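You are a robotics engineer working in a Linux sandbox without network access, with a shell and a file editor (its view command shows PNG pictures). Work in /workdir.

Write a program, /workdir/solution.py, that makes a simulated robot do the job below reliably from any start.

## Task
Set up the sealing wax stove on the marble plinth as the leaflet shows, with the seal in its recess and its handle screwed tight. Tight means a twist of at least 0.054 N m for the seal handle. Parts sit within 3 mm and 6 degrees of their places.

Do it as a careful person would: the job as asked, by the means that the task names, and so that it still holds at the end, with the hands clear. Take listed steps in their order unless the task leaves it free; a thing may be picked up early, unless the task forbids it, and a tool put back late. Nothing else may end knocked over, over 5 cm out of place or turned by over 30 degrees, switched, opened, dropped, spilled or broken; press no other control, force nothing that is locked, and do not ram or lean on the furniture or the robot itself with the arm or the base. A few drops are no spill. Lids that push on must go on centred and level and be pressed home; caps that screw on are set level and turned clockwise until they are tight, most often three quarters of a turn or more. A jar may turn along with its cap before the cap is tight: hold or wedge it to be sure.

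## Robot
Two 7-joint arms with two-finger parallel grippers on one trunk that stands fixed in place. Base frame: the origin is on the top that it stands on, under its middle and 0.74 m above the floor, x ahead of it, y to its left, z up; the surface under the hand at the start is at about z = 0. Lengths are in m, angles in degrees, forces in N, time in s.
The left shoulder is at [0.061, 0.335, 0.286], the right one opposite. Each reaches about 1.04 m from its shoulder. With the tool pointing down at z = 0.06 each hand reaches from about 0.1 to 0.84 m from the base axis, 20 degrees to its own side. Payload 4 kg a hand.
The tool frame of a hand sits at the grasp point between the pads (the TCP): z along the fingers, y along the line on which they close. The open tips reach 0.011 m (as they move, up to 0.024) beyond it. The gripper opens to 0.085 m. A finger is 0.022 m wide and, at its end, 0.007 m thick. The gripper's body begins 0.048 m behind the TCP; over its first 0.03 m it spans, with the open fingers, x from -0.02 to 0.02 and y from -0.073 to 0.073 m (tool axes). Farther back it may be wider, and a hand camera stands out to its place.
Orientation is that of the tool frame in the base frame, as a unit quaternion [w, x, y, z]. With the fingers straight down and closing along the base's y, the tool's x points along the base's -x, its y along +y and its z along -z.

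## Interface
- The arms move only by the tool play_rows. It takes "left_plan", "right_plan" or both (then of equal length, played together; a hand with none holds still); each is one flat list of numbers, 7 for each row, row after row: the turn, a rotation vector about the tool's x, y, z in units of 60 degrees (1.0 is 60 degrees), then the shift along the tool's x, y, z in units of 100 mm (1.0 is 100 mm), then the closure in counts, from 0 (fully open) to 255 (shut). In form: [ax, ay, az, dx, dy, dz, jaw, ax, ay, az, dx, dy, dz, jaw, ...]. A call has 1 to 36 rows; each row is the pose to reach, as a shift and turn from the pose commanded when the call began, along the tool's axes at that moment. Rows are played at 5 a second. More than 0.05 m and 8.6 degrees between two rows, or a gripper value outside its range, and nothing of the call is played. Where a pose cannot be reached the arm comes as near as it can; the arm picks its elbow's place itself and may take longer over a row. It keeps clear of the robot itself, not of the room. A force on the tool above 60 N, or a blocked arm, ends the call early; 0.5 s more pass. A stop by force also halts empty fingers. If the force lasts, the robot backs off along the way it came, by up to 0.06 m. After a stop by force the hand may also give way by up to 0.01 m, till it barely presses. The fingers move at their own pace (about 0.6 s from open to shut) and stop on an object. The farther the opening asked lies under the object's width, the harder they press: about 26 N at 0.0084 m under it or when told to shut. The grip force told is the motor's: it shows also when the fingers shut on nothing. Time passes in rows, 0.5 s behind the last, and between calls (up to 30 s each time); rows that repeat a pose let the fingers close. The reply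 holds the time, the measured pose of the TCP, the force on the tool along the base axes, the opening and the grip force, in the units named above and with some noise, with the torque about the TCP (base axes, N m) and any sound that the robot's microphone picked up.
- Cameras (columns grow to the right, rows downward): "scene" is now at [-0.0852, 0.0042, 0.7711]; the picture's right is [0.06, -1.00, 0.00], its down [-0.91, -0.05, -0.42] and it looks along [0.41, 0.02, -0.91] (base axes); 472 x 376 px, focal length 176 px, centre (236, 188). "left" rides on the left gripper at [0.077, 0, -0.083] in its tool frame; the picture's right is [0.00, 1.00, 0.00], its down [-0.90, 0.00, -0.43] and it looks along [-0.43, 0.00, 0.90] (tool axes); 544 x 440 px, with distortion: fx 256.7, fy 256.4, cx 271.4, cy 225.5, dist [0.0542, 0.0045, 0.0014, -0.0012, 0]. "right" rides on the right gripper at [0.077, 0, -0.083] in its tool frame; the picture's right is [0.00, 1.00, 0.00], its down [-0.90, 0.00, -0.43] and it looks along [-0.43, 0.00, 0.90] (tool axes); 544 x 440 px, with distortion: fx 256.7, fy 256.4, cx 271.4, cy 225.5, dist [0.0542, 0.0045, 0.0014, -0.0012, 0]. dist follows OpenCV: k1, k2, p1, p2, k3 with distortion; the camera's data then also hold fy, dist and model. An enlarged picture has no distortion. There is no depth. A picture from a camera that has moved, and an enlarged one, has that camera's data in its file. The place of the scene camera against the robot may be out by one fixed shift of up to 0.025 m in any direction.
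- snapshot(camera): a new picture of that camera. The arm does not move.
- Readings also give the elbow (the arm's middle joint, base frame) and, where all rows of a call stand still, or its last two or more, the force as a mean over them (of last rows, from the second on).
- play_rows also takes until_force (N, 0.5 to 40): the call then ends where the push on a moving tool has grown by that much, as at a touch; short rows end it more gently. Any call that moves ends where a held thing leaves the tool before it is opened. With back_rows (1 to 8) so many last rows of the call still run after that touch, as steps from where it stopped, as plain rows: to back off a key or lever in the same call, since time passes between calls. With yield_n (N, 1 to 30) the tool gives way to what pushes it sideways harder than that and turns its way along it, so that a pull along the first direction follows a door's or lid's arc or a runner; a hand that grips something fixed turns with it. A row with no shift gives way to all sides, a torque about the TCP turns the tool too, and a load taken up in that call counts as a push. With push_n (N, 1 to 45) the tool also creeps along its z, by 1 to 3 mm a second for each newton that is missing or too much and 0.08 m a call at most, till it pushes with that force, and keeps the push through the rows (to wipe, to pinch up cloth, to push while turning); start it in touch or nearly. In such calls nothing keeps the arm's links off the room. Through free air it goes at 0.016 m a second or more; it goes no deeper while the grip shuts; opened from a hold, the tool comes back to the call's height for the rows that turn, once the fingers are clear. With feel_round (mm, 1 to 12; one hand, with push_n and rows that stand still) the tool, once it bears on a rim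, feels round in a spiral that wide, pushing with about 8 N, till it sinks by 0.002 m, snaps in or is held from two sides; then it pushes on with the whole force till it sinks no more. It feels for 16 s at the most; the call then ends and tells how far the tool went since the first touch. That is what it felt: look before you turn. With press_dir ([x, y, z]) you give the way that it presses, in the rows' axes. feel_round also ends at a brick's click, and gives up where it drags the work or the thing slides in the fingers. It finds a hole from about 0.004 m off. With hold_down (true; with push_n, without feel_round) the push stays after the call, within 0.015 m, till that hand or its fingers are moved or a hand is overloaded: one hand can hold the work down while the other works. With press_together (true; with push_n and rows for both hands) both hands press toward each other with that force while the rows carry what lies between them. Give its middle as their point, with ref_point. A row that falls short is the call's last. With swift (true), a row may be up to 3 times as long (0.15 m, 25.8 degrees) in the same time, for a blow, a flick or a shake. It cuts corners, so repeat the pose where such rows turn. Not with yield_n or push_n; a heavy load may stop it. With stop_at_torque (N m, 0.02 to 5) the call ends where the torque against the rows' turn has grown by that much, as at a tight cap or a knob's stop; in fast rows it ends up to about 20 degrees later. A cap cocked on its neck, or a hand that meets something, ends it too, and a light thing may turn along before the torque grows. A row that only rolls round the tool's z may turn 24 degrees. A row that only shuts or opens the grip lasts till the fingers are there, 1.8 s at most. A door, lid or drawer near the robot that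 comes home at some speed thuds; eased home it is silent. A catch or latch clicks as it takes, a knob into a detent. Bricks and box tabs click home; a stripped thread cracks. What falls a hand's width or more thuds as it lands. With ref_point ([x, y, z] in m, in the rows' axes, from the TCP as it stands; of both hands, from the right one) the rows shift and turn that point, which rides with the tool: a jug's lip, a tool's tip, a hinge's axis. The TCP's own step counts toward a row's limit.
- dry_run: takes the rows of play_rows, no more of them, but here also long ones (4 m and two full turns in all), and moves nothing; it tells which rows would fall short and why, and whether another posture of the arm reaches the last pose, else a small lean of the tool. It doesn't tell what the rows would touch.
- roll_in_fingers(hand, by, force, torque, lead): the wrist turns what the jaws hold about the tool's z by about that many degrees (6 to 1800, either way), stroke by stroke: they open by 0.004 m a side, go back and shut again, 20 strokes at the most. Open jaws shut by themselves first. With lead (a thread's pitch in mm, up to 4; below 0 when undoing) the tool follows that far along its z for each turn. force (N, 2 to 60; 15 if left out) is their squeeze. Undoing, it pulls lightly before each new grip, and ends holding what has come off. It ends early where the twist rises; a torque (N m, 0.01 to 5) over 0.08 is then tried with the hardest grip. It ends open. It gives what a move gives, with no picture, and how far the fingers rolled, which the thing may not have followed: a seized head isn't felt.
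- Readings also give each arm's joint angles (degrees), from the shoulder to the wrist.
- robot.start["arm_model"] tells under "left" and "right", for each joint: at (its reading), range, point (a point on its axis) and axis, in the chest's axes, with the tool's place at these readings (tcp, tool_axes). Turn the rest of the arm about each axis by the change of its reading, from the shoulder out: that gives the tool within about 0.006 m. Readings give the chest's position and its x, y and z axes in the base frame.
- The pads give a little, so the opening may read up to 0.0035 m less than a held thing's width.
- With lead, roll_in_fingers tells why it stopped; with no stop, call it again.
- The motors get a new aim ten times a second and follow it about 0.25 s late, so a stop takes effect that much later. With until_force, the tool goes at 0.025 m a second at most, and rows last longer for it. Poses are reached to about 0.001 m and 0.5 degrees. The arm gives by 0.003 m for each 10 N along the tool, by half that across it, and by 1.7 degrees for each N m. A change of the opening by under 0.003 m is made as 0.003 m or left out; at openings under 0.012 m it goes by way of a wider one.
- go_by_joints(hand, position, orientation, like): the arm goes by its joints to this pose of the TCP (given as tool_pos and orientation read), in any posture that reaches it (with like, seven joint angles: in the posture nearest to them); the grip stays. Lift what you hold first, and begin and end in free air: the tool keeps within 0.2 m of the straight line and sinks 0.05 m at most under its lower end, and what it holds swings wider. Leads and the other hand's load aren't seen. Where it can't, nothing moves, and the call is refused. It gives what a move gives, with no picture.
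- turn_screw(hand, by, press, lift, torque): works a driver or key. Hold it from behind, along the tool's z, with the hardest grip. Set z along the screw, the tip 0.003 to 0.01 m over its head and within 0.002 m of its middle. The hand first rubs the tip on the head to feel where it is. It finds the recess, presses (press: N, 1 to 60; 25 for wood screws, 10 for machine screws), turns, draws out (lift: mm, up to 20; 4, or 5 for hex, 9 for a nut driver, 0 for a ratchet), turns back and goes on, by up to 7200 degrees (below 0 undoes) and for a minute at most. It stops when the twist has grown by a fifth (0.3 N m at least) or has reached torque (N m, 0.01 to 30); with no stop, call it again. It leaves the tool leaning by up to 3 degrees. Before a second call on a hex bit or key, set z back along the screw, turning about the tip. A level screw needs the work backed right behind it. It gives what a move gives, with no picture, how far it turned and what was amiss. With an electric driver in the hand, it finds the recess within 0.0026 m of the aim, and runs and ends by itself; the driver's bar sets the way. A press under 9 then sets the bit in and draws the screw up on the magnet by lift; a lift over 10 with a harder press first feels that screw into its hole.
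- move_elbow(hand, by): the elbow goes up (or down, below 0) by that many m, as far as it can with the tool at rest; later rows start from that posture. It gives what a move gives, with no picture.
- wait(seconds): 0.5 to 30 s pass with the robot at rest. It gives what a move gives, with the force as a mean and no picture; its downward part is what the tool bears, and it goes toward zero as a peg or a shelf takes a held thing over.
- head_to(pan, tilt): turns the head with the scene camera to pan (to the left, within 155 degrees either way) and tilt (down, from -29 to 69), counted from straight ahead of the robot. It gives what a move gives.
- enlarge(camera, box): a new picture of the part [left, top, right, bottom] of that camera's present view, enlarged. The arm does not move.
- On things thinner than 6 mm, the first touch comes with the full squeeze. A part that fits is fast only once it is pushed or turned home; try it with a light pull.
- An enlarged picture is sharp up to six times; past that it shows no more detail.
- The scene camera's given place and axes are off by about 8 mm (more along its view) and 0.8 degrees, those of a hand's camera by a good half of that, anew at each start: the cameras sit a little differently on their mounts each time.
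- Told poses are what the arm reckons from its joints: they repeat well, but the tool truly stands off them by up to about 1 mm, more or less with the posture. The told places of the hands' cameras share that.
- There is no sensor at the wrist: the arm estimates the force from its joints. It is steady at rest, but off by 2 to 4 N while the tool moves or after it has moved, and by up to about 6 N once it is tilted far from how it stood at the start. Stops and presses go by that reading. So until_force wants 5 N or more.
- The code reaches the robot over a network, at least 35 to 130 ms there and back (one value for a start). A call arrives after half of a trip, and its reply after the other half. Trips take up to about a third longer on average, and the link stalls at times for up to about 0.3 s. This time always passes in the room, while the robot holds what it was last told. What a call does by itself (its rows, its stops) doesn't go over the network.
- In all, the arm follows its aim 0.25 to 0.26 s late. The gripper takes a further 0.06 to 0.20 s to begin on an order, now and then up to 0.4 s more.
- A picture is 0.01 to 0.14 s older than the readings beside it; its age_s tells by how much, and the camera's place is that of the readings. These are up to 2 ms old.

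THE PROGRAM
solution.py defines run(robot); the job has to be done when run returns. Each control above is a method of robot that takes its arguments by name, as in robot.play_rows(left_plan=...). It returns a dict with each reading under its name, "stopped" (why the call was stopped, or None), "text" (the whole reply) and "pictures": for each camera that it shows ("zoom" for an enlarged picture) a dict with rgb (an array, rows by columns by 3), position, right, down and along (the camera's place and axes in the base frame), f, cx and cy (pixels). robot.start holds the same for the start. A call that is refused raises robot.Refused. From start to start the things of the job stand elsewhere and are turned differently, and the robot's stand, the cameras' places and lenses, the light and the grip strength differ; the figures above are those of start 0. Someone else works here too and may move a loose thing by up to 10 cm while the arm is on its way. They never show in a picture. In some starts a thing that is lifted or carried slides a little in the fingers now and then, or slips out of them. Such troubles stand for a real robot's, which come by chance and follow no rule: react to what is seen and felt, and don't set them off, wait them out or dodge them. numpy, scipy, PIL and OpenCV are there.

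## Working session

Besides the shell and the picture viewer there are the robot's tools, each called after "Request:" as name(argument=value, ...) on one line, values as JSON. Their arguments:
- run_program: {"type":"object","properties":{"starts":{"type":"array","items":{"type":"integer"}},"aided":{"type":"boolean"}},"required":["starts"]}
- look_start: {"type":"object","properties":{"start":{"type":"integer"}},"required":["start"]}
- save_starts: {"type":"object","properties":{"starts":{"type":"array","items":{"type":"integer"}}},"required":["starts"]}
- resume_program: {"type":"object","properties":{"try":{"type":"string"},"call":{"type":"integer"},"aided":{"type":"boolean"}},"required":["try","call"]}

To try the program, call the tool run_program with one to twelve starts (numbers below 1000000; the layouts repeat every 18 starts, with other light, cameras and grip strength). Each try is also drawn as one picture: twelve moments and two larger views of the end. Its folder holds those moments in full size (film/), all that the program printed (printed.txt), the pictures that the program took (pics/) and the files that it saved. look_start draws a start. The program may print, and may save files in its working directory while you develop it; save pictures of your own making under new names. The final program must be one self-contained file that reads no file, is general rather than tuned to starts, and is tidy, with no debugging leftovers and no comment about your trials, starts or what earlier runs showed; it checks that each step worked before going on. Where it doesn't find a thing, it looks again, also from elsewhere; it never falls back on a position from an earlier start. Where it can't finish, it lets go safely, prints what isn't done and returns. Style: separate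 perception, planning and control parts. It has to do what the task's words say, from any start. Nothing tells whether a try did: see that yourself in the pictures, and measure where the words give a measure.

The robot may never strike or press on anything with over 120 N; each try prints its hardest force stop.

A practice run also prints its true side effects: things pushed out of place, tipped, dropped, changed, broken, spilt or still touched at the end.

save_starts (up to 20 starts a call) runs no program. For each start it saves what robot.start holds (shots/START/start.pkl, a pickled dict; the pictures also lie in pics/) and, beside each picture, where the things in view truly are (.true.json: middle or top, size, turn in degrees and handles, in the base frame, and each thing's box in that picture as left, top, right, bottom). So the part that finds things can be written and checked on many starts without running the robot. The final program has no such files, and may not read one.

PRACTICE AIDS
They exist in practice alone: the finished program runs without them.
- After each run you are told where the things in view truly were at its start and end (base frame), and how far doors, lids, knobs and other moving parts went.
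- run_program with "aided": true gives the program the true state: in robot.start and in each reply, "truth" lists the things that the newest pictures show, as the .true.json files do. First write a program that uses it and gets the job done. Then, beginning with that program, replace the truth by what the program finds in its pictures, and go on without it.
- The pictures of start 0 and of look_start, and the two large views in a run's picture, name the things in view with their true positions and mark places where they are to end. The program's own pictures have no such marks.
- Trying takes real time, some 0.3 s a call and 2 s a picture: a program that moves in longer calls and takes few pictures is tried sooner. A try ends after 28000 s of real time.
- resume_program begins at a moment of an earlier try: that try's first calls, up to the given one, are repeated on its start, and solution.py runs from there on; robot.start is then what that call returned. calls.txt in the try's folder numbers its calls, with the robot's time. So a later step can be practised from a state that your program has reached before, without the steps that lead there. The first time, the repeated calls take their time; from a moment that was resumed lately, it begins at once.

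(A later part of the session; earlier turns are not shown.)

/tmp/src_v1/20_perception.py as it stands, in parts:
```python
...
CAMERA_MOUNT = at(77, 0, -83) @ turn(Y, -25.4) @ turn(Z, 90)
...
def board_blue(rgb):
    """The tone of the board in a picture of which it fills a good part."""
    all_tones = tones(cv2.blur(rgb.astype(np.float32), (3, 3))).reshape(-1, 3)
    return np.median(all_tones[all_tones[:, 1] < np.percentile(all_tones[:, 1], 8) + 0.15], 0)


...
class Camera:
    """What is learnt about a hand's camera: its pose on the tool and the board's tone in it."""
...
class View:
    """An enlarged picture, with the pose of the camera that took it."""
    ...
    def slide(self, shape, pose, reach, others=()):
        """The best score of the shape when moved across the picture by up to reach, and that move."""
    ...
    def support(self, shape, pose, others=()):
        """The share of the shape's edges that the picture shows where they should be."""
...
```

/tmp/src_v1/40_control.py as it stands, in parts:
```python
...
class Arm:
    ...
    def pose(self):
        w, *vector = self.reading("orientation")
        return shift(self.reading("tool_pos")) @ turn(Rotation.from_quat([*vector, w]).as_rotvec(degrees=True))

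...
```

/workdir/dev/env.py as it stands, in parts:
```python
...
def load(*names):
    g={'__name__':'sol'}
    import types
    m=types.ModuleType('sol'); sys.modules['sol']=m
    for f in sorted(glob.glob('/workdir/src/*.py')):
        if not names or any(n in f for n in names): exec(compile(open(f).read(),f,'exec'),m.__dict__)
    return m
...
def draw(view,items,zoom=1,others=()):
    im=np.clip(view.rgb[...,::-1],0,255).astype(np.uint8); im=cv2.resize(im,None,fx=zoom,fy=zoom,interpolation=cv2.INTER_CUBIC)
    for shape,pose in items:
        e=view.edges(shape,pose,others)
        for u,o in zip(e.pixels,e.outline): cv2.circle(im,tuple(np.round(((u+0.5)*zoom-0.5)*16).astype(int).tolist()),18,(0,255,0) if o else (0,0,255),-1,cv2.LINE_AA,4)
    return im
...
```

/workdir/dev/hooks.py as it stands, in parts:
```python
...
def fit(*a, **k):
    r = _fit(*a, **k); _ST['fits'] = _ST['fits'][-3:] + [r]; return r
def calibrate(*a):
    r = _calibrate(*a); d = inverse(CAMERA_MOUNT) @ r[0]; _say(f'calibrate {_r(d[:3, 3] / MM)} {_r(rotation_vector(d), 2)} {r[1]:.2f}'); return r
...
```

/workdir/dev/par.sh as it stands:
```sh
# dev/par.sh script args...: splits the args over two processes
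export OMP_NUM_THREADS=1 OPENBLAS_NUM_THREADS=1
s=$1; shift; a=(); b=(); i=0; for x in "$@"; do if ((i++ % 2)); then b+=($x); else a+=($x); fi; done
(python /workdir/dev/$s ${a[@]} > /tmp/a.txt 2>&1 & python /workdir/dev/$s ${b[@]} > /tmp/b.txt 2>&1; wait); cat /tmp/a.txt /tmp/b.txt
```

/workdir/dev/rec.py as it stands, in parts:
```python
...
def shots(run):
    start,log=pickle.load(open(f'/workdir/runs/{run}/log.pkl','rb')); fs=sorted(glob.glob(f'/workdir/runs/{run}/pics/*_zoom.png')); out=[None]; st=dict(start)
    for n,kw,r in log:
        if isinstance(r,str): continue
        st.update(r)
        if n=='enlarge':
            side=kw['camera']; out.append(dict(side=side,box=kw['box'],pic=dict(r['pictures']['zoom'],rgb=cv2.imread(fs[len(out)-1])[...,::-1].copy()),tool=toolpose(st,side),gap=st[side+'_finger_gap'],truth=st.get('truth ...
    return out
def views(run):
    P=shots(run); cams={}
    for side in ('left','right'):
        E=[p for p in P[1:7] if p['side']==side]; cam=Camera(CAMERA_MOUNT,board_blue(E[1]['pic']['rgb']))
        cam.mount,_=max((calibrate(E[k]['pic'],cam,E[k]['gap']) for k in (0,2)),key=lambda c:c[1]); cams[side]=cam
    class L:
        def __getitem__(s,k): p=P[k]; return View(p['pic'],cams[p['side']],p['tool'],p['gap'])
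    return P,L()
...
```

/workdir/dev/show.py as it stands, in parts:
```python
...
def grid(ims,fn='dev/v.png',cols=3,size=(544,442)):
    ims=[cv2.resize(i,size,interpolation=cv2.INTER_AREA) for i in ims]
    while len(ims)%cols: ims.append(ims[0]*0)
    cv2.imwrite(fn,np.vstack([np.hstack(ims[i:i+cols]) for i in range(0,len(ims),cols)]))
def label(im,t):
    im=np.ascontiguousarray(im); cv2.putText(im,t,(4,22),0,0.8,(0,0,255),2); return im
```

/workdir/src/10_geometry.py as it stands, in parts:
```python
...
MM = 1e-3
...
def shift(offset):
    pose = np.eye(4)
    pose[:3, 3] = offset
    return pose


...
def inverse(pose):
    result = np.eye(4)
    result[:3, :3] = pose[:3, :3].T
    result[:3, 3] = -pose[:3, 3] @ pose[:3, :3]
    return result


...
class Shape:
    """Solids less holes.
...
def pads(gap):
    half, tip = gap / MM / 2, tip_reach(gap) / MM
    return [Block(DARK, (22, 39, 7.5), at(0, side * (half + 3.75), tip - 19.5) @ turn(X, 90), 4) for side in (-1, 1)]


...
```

```bash
cd /workdir/dev && cat kin0.py | cut -c1-200 | head -40; python - <<'E'
import pickle,numpy as np
for run,ks in (('015_start31',(23,29,32,34,35,36,43,49,50)),('015_start33',(26,32,34,47,53,55,56,63))):
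    st,log=pickle.load(open(f'/workdir/runs/{run}/log.pkl','rb'))
    for k in ks:
        n,kw,r=log[k]
        if isinstance(r,str) or n=='dry_run': continue
        print(k+1,n,r['time_s'],r['left_tool_pos'],'elbow',r['left_elbow'],r['left_joint angles'],len(kw.get('left_plan',[]))//7)
for j in st['arm_model']['left']['joints'] if 'joints' in st['arm_model']['left'] else [st['arm_model']['left']]: print(j)
print({k:v for k,v in st['arm_model']['left'].items() if k!='joints'})
print([j['range'] for j in st['arm_model']['right']['joints']])
E
ls ../runs/015_start31/film
```

```text
def rodr(a,t):
    K=np.array([[0,-a[2],a[1]],[a[2],0,-a[0]],[-a[1],a[0],0]])
    return np.eye(3)+np.sin(t)[:,None,None]*K+(1-np.cos(t))[:,None,None]*(K@K)
class Chain:
    def __init__(s,start,side):
        m=start['arm_model'][side]; c=np.array(start['chest position'])
        s.q0=np.radians(m['at']); s.lim=np.radians(m['range']); s.pt=np.array(m['point'])+c
        s.ax=np.array(m['axis']); s.ax/=np.linalg.norm(s.ax,axis=1)[:,None]
        s.tcp=np.array(m['tcp'])+c; s.R0=Rot.from_matrix(np.array(m['tool_axes']).T).as_matrix()
    def fk(s,q):
        n=len(q); R=np.tile(np.eye(3),(n,1,1)); t=np.zeros((n,3)); P=[];A=[]
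        for i in range(7):
            P.append(R@s.pt[i]+t); A.append(R@s.ax[i])
            R=R@rodr(s.ax[i],q[:,i]-s.q0[i]); t=P[-1]-R@s.pt[i]
        return R@s.tcp+t,R@s.R0,np.stack(P,1),np.stack(A,1)
    def ik(s,p,R,q,it=40):
        q=q.copy()
        for k in range(it):
            pp,RR,P,A=s.fk(q)
            e=np.hstack([p-pp,0.3*Rot.from_matrix(R@RR.transpose(0,2,1)).as_rotvec()])
            J=np.concatenate([np.cross(A,pp[:,None]-P),0.3*A],2).transpose(0,2,1)
            dq=(J.transpose(0,2,1)@np.linalg.solve(J@J.transpose(0,2,1)+1e-3*np.eye(6),e[...,None]))[...,0]
            dq*=np.minimum(1,0.6/(np.abs(dq).max(1,keepdims=True)+1e-9))
            q+=dq
            q[:,::2]=(q[:,::2]+np.pi)%(2*np.pi)-np.pi
        ok=(np.linalg.norm(e,axis=1)<1e-3)
        marg=np.degrees(np.minimum(q-s.lim[:,0],s.lim[:,1]-q).min(1))
        return q,ok,marg,P
def goto(A,p,R,verbose=True):
    ch=Chain(A.r.start,A.side); rng=np.random.default_rng(0)
    cur=np.radians(A.last[A.side+'_joint angles'])
    seeds=cur+rng.normal(size=(150,7))*np.array([.8,.3,.8,.2,1,.5,2])
    q,ok,marg,P=ch.ik(np.array(p),R,seeds)
    cost=np.abs(q-cur).max(1)*10-np.minimum(marg,25)*2-P[:,3,2]*150+np.where(ok&(marg>2),0,1e6)
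    i=np.argmin(cost)
    if cost[i]>1e5: print('no ik',p); return False
    try:
        t=A.last['time_s']
        A.last=A.r.go_by_joints(hand=A.side,position=[float(x) for x in p],orientation=R2q(R),like=[float(x) for x in np.degrees(q[i])])
        A.cmd=None
24 play_rows 42.8 [0.167, -0.0597, 0.1052] elbow [0.1947, 0.1319, 0.6321] [57.2, 35.2, -36.1, 109.5, 39.2, 51.2, 36.4] 32
30 play_rows 53.1 [0.176, -0.0518, 0.0763] elbow [0.247, 0.1498, 0.6171] [45.4, 38.7, -40.0, 112.7, 36.7, 42.0, 46.5] 2
33 play_rows 65.4 [0.2479, -0.1747, 0.0918] elbow [0.4371, 0.279, 0.1049] [9.8, 116.3, -109.9, 128.5, -49.1, -75.1, -175.4] 18
35 play_rows 73.3 [0.2553, -0.0459, 0.0758] elbow [0.452, 0.4411, 0.3899] [-14.7, 76.3, -50.6, 137.2, 43.0, -23.0, 13.4] 36
36 play_rows 75.5 [0.2453, -0.019, 0.073] elbow [0.448, 0.4181, 0.4239] [-11.8, 71.4, -35.8, 139.6, 66.8, -35.7, 58.9] 8
37 move_elbow 77.3 [0.2451, -0.0189, 0.0723] elbow [0.4301, 0.28, 0.48] [8.6, 62.6, -9.1, 140.1, 75.7, -61.9, 46.7] 0
44 play_rows 86.0 [0.2577, 0.0442, 0.0638] elbow [0.4372, 0.344, 0.472] [-1.3, 63.8, -2.9, 139.1, 90.2, -62.3, 45.8] 2
50 play_rows 92.8 [0.2486, -0.0347, 0.1128] elbow [0.03, 0.074, 0.618] [98.6, 37.1, 53.7, 110.5, 142.3, -52.3, -99.4] 12
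51 move_elbow 94.7 [0.2481, -0.0349, 0.1123] elbow [0.108, 0.1271, 0.6509] [78.2, 29.4, 21.8, 110.0, 164.7, -43.6, -121.4] 0
27 play_rows 39.4 [0.1838, -0.2907, 0.1029] elbow [0.2311, 0.0121, 0.5009] [62.7, 59.6, -29.7, 53.8, 16.0, 72.4, -87.1] 15
33 play_rows 48.8 [0.1633, -0.2958, 0.0792] elbow [0.2241, 0.003, 0.493] [64.3, 60.9, -29.3, 55.9, 16.4, 68.6, -91.3] 2
35 play_rows 52.2 [0.4061, -0.1979, 0.1364] elbow [0.3041, 0.126, 0.5621] [40.9, 49.3, -19.6, 67.2, 2.3, 58.4, -119.5] 14
48 play_rows 76.1 [0.416, -0.1849, 0.0927] elbow [0.3951, 0.2061, 0.5091] [21.3, 58.4, -30.9, 75.6, -18.8, 47.7, -82.4] 24
54 play_rows 85.5 [0.3879, -0.2235, 0.0861] elbow [0.384, 0.175, 0.5049] [26.6, 59.1, -29.8, 75.1, -20.5, 44.6, -85.1] 2
56 play_rows 90.5 [0.4027, -0.1868, 0.0745] elbow [0.427, 0.282, 0.4849] [8.7, 62.3, -48.2, 105.6, 43.5, -4.7, 21.5] 21
57 move_elbow 93.3 [0.4035, -0.1869, 0.074] elbow [0.338, 0.1651, 0.5551] [31.6, 50.3, -10.2, 106.4, 75.6, -32.8, -27.1] 0
64 play_rows 102.8 [0.4044, -0.133, 0.0762] elbow [0.3452, 0.1991, 0.566] [25.7, 48.3, -9.7, 112.4, 77.3, -36.3, -22.6] 2
{'at': [-36.72, 26.24, -82.46, 91.18, 26.12, 85.63, 132.88], 'range': [[-175.0, 175.0], [-126.0, 126.0], [-175.0, 175.0], [2.0, 145.0], [-175.0, 175.0], [-117.0, 117.0], [-175.0, 175.0]], 'point': [[0.06, 0.33, -0.1283], [0.0568, 0.3343, 0.0], [0.1275, 0.395, 0.1887], [0.1981, 0.4466, 0.3802], [0.3357, 0.2905, 0.3671], [0.4076, 0.2131, 0.359], [0.4075, 0.2131, 0.1915]], 'axis': [[0.0, 0.0, -1.0], [-0.5979, 0.8015, 0.0], [0.3544, 0.2644, 0.8969], [0.6342, 0.6369, -0.4384], [0.6797, -0.7295, -0.0764], [0.7317, 0.6817, 0.0007], [0.0004, 0.0007, -1.0]], 'slides': [False, False, False, False, False, False, False], 'tcp': [0.4076, 0.2132, 0.0495], 'tool_axes': [[-1.0, -0.0017, -0.0004], [-0.0017, 1.0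, 0.0006], [0.0004, 0.0007, -1.0]]}
{'at': [-36.72, 26.24, -82.46, 91.18, 26.12, 85.63, 132.88], 'range': [[-175.0, 175.0], [-126.0, 126.0], [-175.0, 175.0], [2.0, 145.0], [-175.0, 175.0], [-117.0, 117.0], [-175.0, 175.0]], 'point': [[0.06, 0.33, -0.1283], [0.0568, 0.3343, 0.0], [0.1275, 0.395, 0.1887], [0.1981, 0.4466, 0.3802], [0.3357, 0.2905, 0.3671], [0.4076, 0.2131, 0.359], [0.4075, 0.2131, 0.1915]], 'axis': [[0.0, 0.0, -1.0], [-0.5979, 0.8015, 0.0], [0.3544, 0.2644, 0.8969], [0.6342, 0.6369, -0.4384], [0.6797, -0.7295, -0.0764], [0.7317, 0.6817, 0.0007], [0.0004, 0.0007, -1.0]], 'slides': [False, False, False, False, False, False, False], 'tcp': [0.4076, 0.2132, 0.0495], 'tool_axes': [[-1.0, -0.0017, -0.0004], [-0.0017, 1.0, 0.0006], [0.0004, 0.0007, -1.0]]}
00_0s.png
01_11s.png
02_27s.png
03_43s.png
04_73s.png
05_86s.png
06_110s.png
07_123s.png
08_149s.png
09_168s.png
10_304s.png
11_327s.pngTraceback (most recent call last):
  File "<stdin>", line 10, in <module>
KeyError: 'joints'
```

View /workdir/runs/015_start31/film.png

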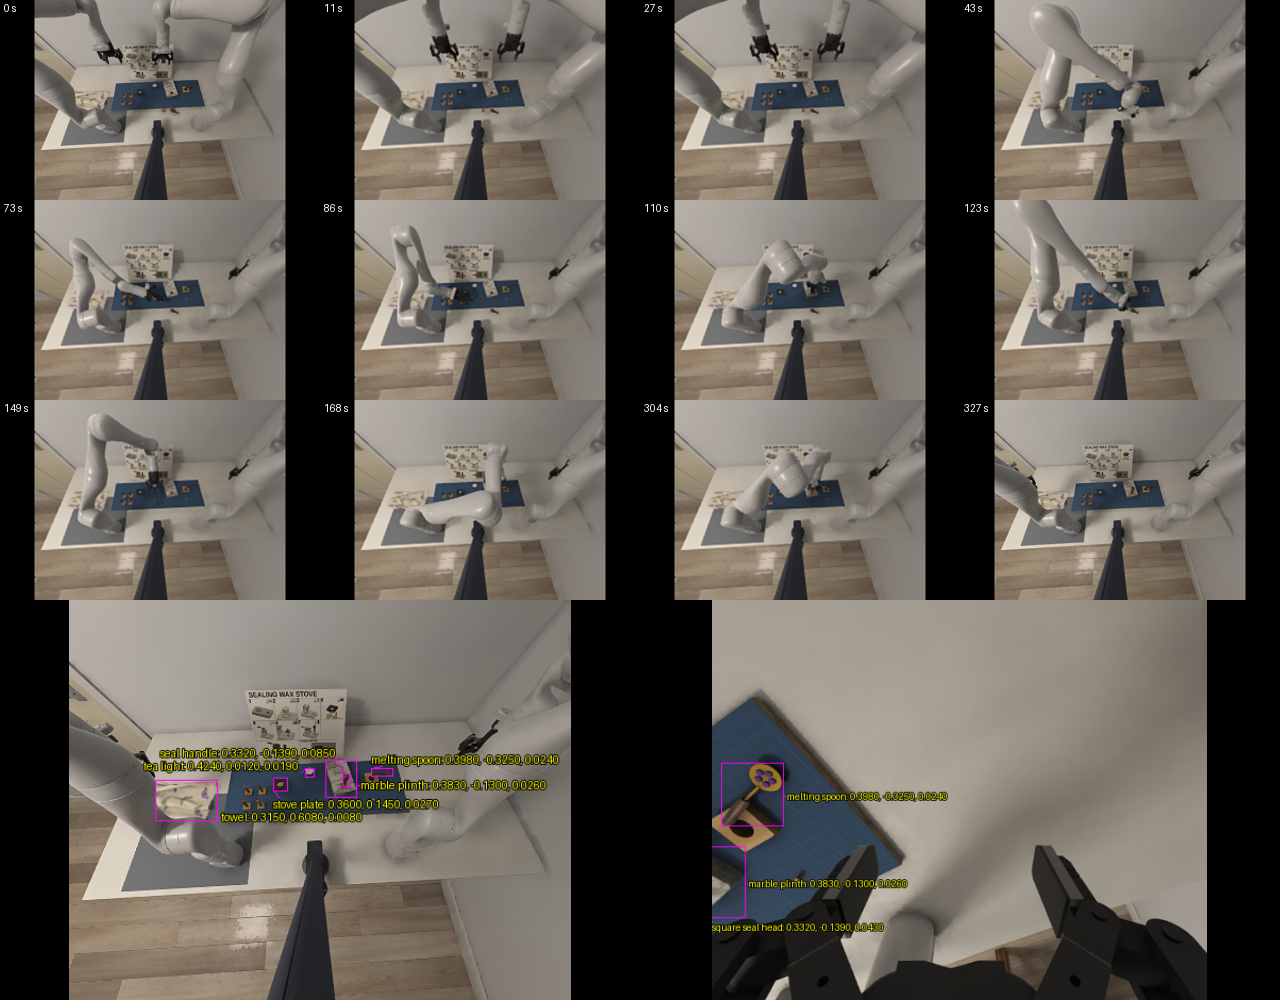

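```bash
cd /workdir && sed -n 40,60p dev/kin0.py | cut -c1-220; for r in runs/00[2-8]* runs/010*; do awk -v r=$r '{if($4=="go_by_joints") printf "%s:%.1f ", "", $2-t; t=$2} END{print r}' $r/calls.txt; done | grep ":" | cut -c1-200; grep -h -i "goto\|refus\|no ik" runs/*/printed.txt | cut -c1-260 | head -30; python - <<'E'
import pickle
st,log=pickle.load(open('/workdir/runs/015_start33/log.pkl','rb'))
print(st['arm_model']['right'])
E
```

```text
        A.cmd=None
        if verbose: print('goto',np.round(np.degrees(q[i])),A.last[A.side+'_joint angles'],np.round(A.p-p,4),A.last['stopped'],round(A.last['time_s']-t,1))
        return True
    except A.r.Refused as e:
        print('refused',e); return False
def lookpose(tgt,dist,yaw,tilt,side=0):
    R=Rz(yaw)@Rx(side)@Ry(25.4-tilt)@DOWN; al=R@np.array([-0.43,0,0.903])
    return np.array(tgt)-al*dist-R@np.array([0.077,0,-0.083]),R
LOG=[]
def shoot(A,half,name,c=(271,225)):
    st=A.r.wait(seconds=0.5); A.last=st
    r=A.r.enlarge(camera=A.side,box=[c[0]-half,c[1]-half*0.81,c[0]+half,c[1]+half*0.81])
    LOG.append(dict(name=name,side=A.side,pic=r['pictures']['zoom'],st={k:v for k,v in st.items() if k not in('pictures','text')}))
def look(A,tgt,dist,yaw,tilt,half,name,side=0):
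    p,R=lookpose(tgt,dist,yaw,tilt,side)
    if goto(A,p+[0,0,0.06],R):
        A.move(p,R); shoot(A,half,name); A.move(p+[0,0,0.06],R)

def rep(A,tag):
    s=A.last; h=A.side
    print(tag,s['time_s'],s[h+'_tool_pos'],'F',s[h+'_ft_force'],'T',s[h+'_torque'],'gap',s[h+'_finger_gap'],s[h+'_grip_force'],(s['stopped'] or '')[:90],[ (k,v) for k,v in s.items() if k not in A.r.start and 'allow' not 
:3.7 :15.5 :8.9 :10.0 :4.8 :7.4 :6.1 :8.8 :2.4 :2.4 :3.7 :7.8 :1.5 :6.7 :5.3 :4.2 :3.8 :3.9 :2.3 :3.8 :4.0 :10.7 :2.9 :11.1 runs/005_start11
:7.5 :8.8 :6.7 runs/008_start1
:6.4 :6.7 :11.6 runs/008_start4
:6.6 runs/008_start9
:6.5 :5.3 :4.0 :7.5 runs/010_start22
:6.3 :2.5 :4.0 runs/010_start40
:6.5 :5.7 :4.2 :7.8 runs/010_start58
goto [ 90. -48.  68. 104.  44.  96. 154.] [90.4, -48.4, 67.8, 104.2, 44.1, 96.4, 154.3] [-0.0001  0.0001 -0.0004] None 3.7
goto [ 23.  33. -21.  83.  -6.  84. 139.] [22.7, 33.3, -21.7, 83.4, -5.2, 84.3, 138.0] [-0.0001  0.     -0.0002] None 19.2
goto [-78. -36. -92. 106. 143. -76.  86.] [-78.2, -35.8, -92.3, 105.7, 143.3, -75.9, 85.6] [0.0005 0.0003 0.0001] None 8.9
goto [ 12.  28. -59. 100.  25.  67.  12.] [12.7, 27.2, -58.0, 99.6, 24.9, 66.9, 12.2] [ 0.0003 -0.     -0.0001] None 10.0
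goto [ 19.  16. -56. 113.  26.  58.  93.] [18.3, 15.6, -56.2, 113.0, 26.5, 58.0, 92.6] [ 0.0002 -0.0002 -0.0005] None 4.8
goto [ 72.  17.  31. 102.  -9.  63. -38.] [68.9, 16.9, 26.9, 102.3, -8.1, 62.7, -39.0] [-0.0006  0.0002 -0.0002] None 7.4
goto [  78.   55.   26.   55.    3.  111. -145.] [78.2, 55.3, 26.1, 55.5, 3.0, 111.2, -144.8] [ 0.0001  0.0002 -0.0004] None 6.1
goto [  2.  20. -53. 127.  33.  71.  13.] [3.9, 18.7, -50.9, 127.6, 32.3, 70.7, 14.5] [ 0.      0.0002 -0.    ] None 8.8
goto [  8.  34. -17.  93.  12.  84.   1.] [8.8, 33.6, -16.4, 93.5, 11.7, 84.0, 0.6] [-0.0001 -0.0002 -0.0001] None 2.4
goto [-23.   7. -37. 122.   5.  52. -17.] [-23.3, 6.5, -37.4, 122.4, 5.3, 51.9, -17.0] [-0.0002 -0.0003  0.0002] None 2.4
goto [ 31.  21.  18. 119. -38.  43. -76.] [30.3, 20.6, 17.3, 118.5, -38.0, 43.4, -76.0] [ 0.0006 -0.0004 -0.0001] None 3.7
goto [  -3.   59.  -62.   76. -150.  -88.  -56.] [-3.0, 58.0, -60.8, 76.6, -151.1, -87.7, -55.4] [-0.0002 -0.0001 -0.0003] None 7.8
goto [ -19.   53.  -66.   92. -150.  -84.  -53.] [-18.5, 51.6, -63.6, 92.2, -152.0, -83.3, -50.8] [0.0003 0.0001 0.0005] None 1.5
goto [-48.  13. -38. 137. -40.  35. -65.] [-45.6, 11.9, -34.9, 137.4, -41.1, 35.3, -64.0] [-0.     -0.0003 -0.    ] None 6.7
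goto [ -87.  -55. -144.   61.  -18.   95. -152.] [-84.1, -56.7, -137.9, 60.9, -22.5, 95.7, -149.3] [-0.0007  0.0002  0.0001] None 5.3
goto [ -81.  -22. -137.  128.  -67.   29.  -93.] [-82.3, -21.6, -139.1, 128.1, -66.1, 28.1, -93.5] [ 0.0004 -0.0001  0.0002] None 4.2
goto [-106.  -42. -150.   87.  -39.   78.  -32.] [-102.2, -43.3, -143.5, 87.3, -42.2, 79.8, -29.2] [-0.0004  0.0002 -0.0001] None 3.8
goto [ -88.  -31. -148.  101.  -25.   53.  -94.] [-85.1, -31.8, -143.6, 100.9, -28.5, 54.5, -90.9] [ 0.0006 -0.0001 -0.0004] None 3.9
no ik [ 0.275      -0.21875617  0.15602286]
goto [-103.  -30. -149.  107.  -53.   38. -101.] [-98.8, -31.3, -142.8, 107.3, -57.2, 40.9, -98.2] [0.0001 0.     0.0003] None 2.3
goto [-110.  -50. -150.   63.  -33.   84.  -40.] [-108.2, -50.7, -145.1, 62.8, -36.9, 85.5, -37.9] [-0.0002  0.0001 -0.0001] None 3.8
no ik [ 0.448      -0.29373405  0.17102594]
goto [-119.  -47. -148.   74.  -51.   58. -104.] [-116.1, -48.1, -141.3, 73.6, -55.7, 60.5, -102.4] [ 0.0004 -0.0003 -0.0004] None 4.0
goto [ -87.  -58. -115.   71.  135.  -56.  -15.] [-85.8, -59.3, -112.2, 71.4, 132.1, -57.8, -13.7] [ 0.0001  0.0005 -0.0002] None 10.7
goto [-94. -28. -93. 119. 149. -63.  16.] [-93.2, -27.5, -92.4, 119.6, 148.5, -62.8, 16.1] [-0.0005  0.      0.0006] None 2.9
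goto [-61.  17. -64. 127. -58.  60. -54.] [-58.6, 16.0, -60.5, 127.4, -58.9, 61.4, -52.6] [-0.0002  0.     -0.0001] None 210.9
Refused: 444.51 is not a number from 0 to 440
goto [ -2.  37.  23. 113. -20.  69.   5.] [-3.0, 37.2, 22.2, 113.3, -19.7, 68.8, 4.5] [-0.0001  0.0003  0.    ] None 8.7
goto [-31.  27. -37. 121. -49.  47. 125.] [-31.3, 27.0, -36.5, 120.6, -48.9, 47.1, 125.6] [ 0.     -0.0003  0.0003] None 8.9
{'at': [21.14, 10.28, -19.48, 86.55, 3.43, 83.75, 139.29], 'range': [[-175.0, 175.0], [-126.0, 126.0], [-175.0, 175.0], [2.0, 145.0], [-175.0, 175.0], [-117.0, 117.0], [-175.0, 175.0]], 'point': [[0.06, -0.33, -0.1283], [0.0619, -0.335, 0.0], [0.0993, -0.3274, 0.207], [0.1302, -0.309, 0.4144], [0.2831, -0.1691, 0.3921], [0.3628, -0.1003, 0.3806], [0.3627, -0.1001, 0.2132]], 'axis': [[0.0, 0.0, 1.0], [-0.3606, 0.9327, 0.0], [-0.1665, -0.0644, -0.9839], [-0.646, 0.761, 0.0595], [-0.7537, -0.6482, 0.1087], [-0.6521, 0.7582, 0.0001], [-0.0001, -0.0002, 1.0]], 'slides': [False, False, False, False, False, False, False], 'tcp': [0.3628, -0.1001, 0.0711], 'tool_axes': [[-1.0, 0.0002, -0.0001], [0.0002, 1.0, 0.0002], [0.0001, 0.0002, -1.0]]}awk: fatal: cannot open file `runs/004_start11/calls.txt' for reading: No such file or directory
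```

```bash
cd /workdir && for r in runs/015*; do echo $r; grep "calibrate\|find_board" $r/trace.txt | cut -c18-100; done; cd dev; python - <<'E'
from rec import *
P,V=views('015_start33'); ims=[]
for k in (1,4,2,6):
    p=P[k]; w=P[3 if p['side']=='left' else 5]; cam=Camera(CAMERA_MOUNT,board_blue(w['pic']['rgb']))
    m,q=calibrate(p['pic'],cam,p['gap']); v=View(p['pic'],Camera(m,cam.blue),np.eye(4))
    ims.append(label(draw(v,[(Shape('p',pads(p['gap'])),np.eye(4))]),f'{k} {q:.2f}'))
for k in (19,25): ims.append(label(P[k]['pic']['rgb'][...,::-1].copy(),str(k)))
grid(ims,'v.png',cols=3,size=(544,442))
E
```

```text
runs/015_start23
alibrate [-2.6,-6.4,-1.7] [0.01,-0.1,-0.17] 0.62
alibrate [-2.6,-6.6,-1.7] [-0.05,-0.08,-0.18] 0.52
alibrate [-2.5,2.4,-8.5] [0.1,-0.4,-0.69] 0.41
alibrate [-2.4,3.7,-8.5] [0.2,-0.52,-1.22] 0.43
ind_board() 0.43 [339.8,-58.8,-0.5]
runs/015_start24
alibrate [3.2,-0.4,-2.7] [-0.02,0.14,0.08] 0.59
alibrate [3.6,2.2,-1.8] [0.18,0.14,1.4] 0.46
alibrate [-5.7,-2.3,4.8] [0.1,-0.34,-0.12] 0.65
alibrate [-5.6,-3.1,4.2] [0.1,-0.31,0.34] 0.59
ind_board() 0.50 [339.2,-65.4,-0.1]
runs/015_start31
alibrate [-2.8,2.3,1.8] [-0.15,-0.25,0.43] 0.63
alibrate [-2.8,2.4,1.7] [-0.06,-0.22,0.4] 0.59
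alibrate [2.3,-0.5,-8.7] [-0.03,0.05,0.18] 0.47
alibrate [2.6,2.3,-9.5] [0.08,-0.3,-0.97] 0.41
ind_board() 0.43 [341.1,-16.9,-0.2]
runs/015_start33
alibrate [-1.5,-1.8,-7.6] [0.07,-0.2,-0.5] 0.41
alibrate [-2.2,-2.0,-7.6] [-0.0,0.2,0.69] 0.37
alibrate [-0.7,-3.4,6.8] [-0.11,0.31,0.13] 0.70
alibrate [-0.3,-3.4,6.5] [-0.03,0.15,0.22] 0.59
ind_board() 0.48 [342.3,-64.2,0.0]
```

View /workdir/dev/v.png

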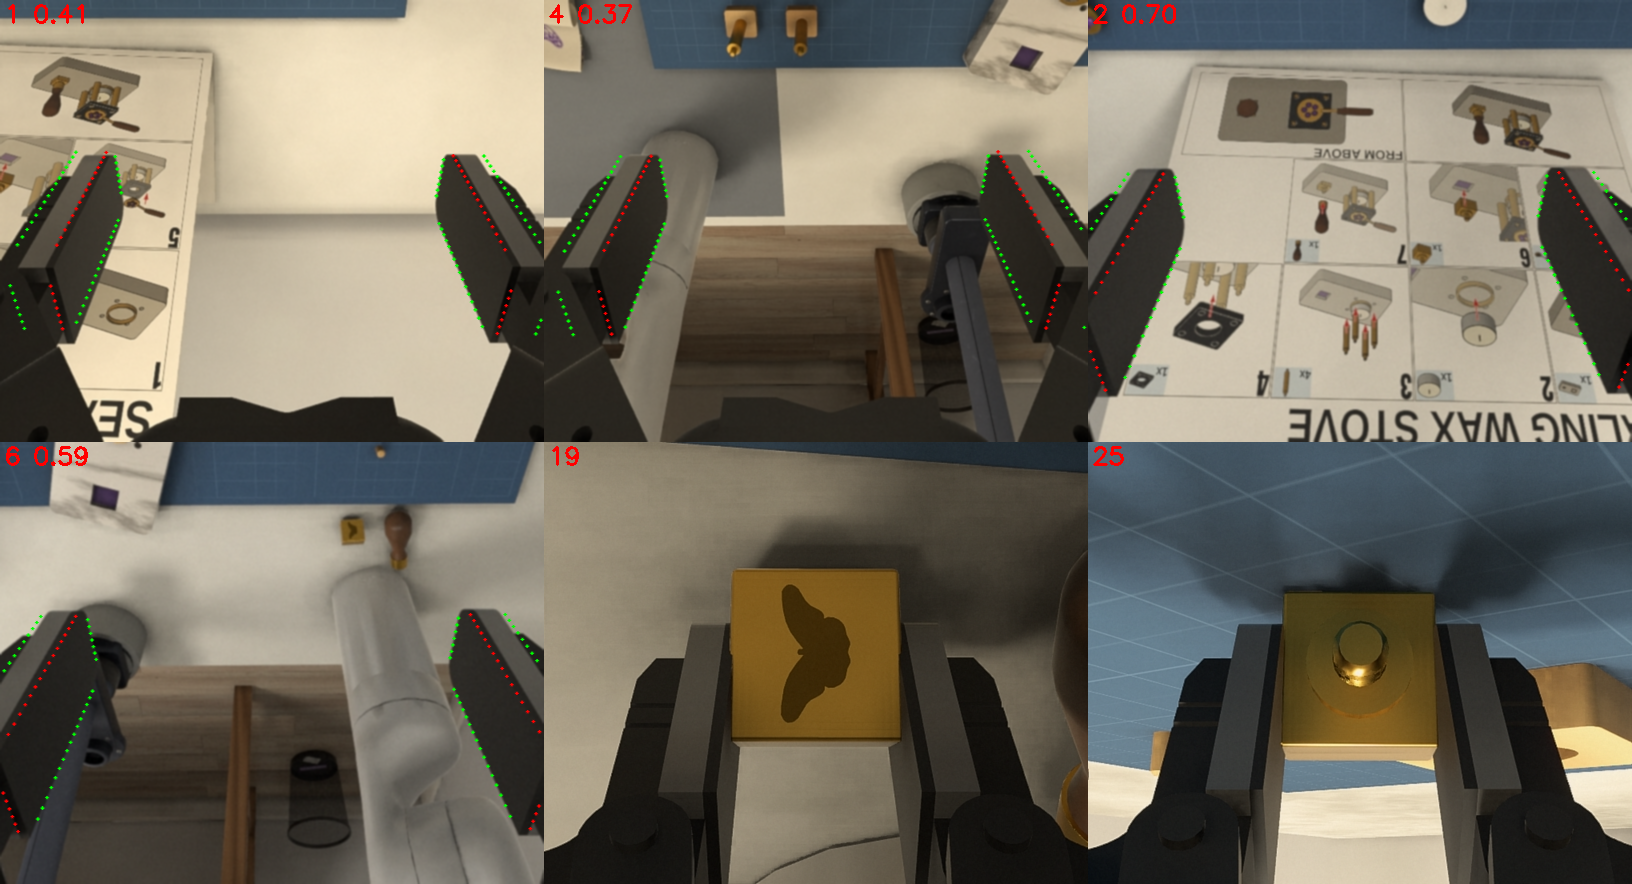

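```bash
cd /workdir/dev; cat > u3.py <<'E'
from rec import *
for run in sys.argv[1:]:
    P=shots(run)
    for k in (1,2):
        p=P[k]; w=P[3 if p['side']=='left' else 5]; cam=Camera(CAMERA_MOUNT,board_blue(w['pic']['rgb']))
        view=View(p['pic'],cam,np.eye(4)); shape=Shape('pads',pads(p['gap'])); out=[]
        for depth in range(-20,21,4):
            g=shift(depth*MM*view.pose[:3,2]); s=view.slide(shape,g,10*MM)[0]
            f=fit(shape,g,[view],(10,10,10,.5,.5,.5),10*MM); d=inverse(CAMERA_MOUNT)@inverse(f.pose)@CAMERA_MOUNT
            out.append(f'{d[2,3]/MM:5.1f}:{f.support[0]:.2f}/{s:.2f}')
        print(run[4:],p['side'][0],f"{p['gap']:.4f} f{p['pic']['f']:.0f}",' '.join(out))
E
bash par.sh u3.py 015_start33 015_start23 015_start31 015_start24
```

```text
start33 l 0.0851 f474  12.4:0.44/0.49  21.7:0.24/0.55  19.4:0.26/0.62  15.0:0.27/0.68  -5.2:0.42/0.73  -7.5:0.41/0.80  -8.1:0.59/0.84  -8.1:0.59/0.76 -11.0:0.49/0.75 -12.9:0.41/0.68 -17.6:0.37/0.62
start33 r 0.0851 f474   6.8:0.70/0.69   6.8:0.70/0.78   6.8:0.70/0.83   6.8:0.70/0.78   6.8:0.70/0.77   6.8:0.70/0.77  -2.5:0.37/0.63  -1.3:0.57/0.50 -10.5:0.35/0.46 -13.2:0.33/0.41 -15.8:0.30/0.37
start31 l 0.0853 f474  19.6:0.36/0.58  14.7:0.41/0.57   1.8:0.63/0.70   1.8:0.63/0.69   1.8:0.63/0.66   1.8:0.63/0.72  -2.8:0.40/0.74 -10.1:0.32/0.60 -14.3:0.33/0.54 -12.3:0.35/0.51 -23.4:0.27/0.42
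start31 r 0.0853 f474   8.9:0.48/0.42  14.4:0.27/0.43  12.3:0.28/0.49  12.5:0.26/0.55  -2.6:0.37/0.63  -8.7:0.47/0.70  -9.9:0.53/0.66  -9.9:0.53/0.61  -9.9:0.53/0.64 -10.1:0.51/0.60 -18.3:0.46/0.56
start23 l 0.0853 f474  28.1:0.29/0.61   6.1:0.46/0.64  18.4:0.26/0.73  -1.7:0.62/0.79  -1.7:0.62/0.79  -1.7:0.62/0.82  -3.2:0.53/0.77  -3.2:0.53/0.66 -10.0:0.38/0.62 -16.4:0.26/0.53 -17.9:0.25/0.51
start23 r 0.0853 f474   7.6:0.45/0.46  22.8:0.24/0.52  17.1:0.28/0.57  10.7:0.29/0.64  -4.8:0.41/0.68  -8.5:0.41/0.73  -8.5:0.41/0.76  -8.7:0.57/0.67  -8.8:0.57/0.64 -12.8:0.31/0.62 -18.6:0.50/0.59
start24 l 0.0853 f474  20.5:0.28/0.57  22.7:0.20/0.63  12.7:0.36/0.69  -2.7:0.59/0.76  -2.7:0.59/0.76  -2.7:0.59/0.77  -4.0:0.53/0.73  -4.0:0.53/0.65 -11.7:0.36/0.65 -13.0:0.34/0.57 -12.0:0.53/0.51
start24 r 0.0853 f474  15.4:0.48/0.63   4.8:0.65/0.69   4.8:0.65/0.72   4.8:0.65/0.79   4.8:0.65/0.74   4.8:0.65/0.74  -4.0:0.40/0.62  -6.3:0.35/0.53  -8.4:0.30/0.51 -14.2:0.22/0.40 -18.5:0.21/0.41
```

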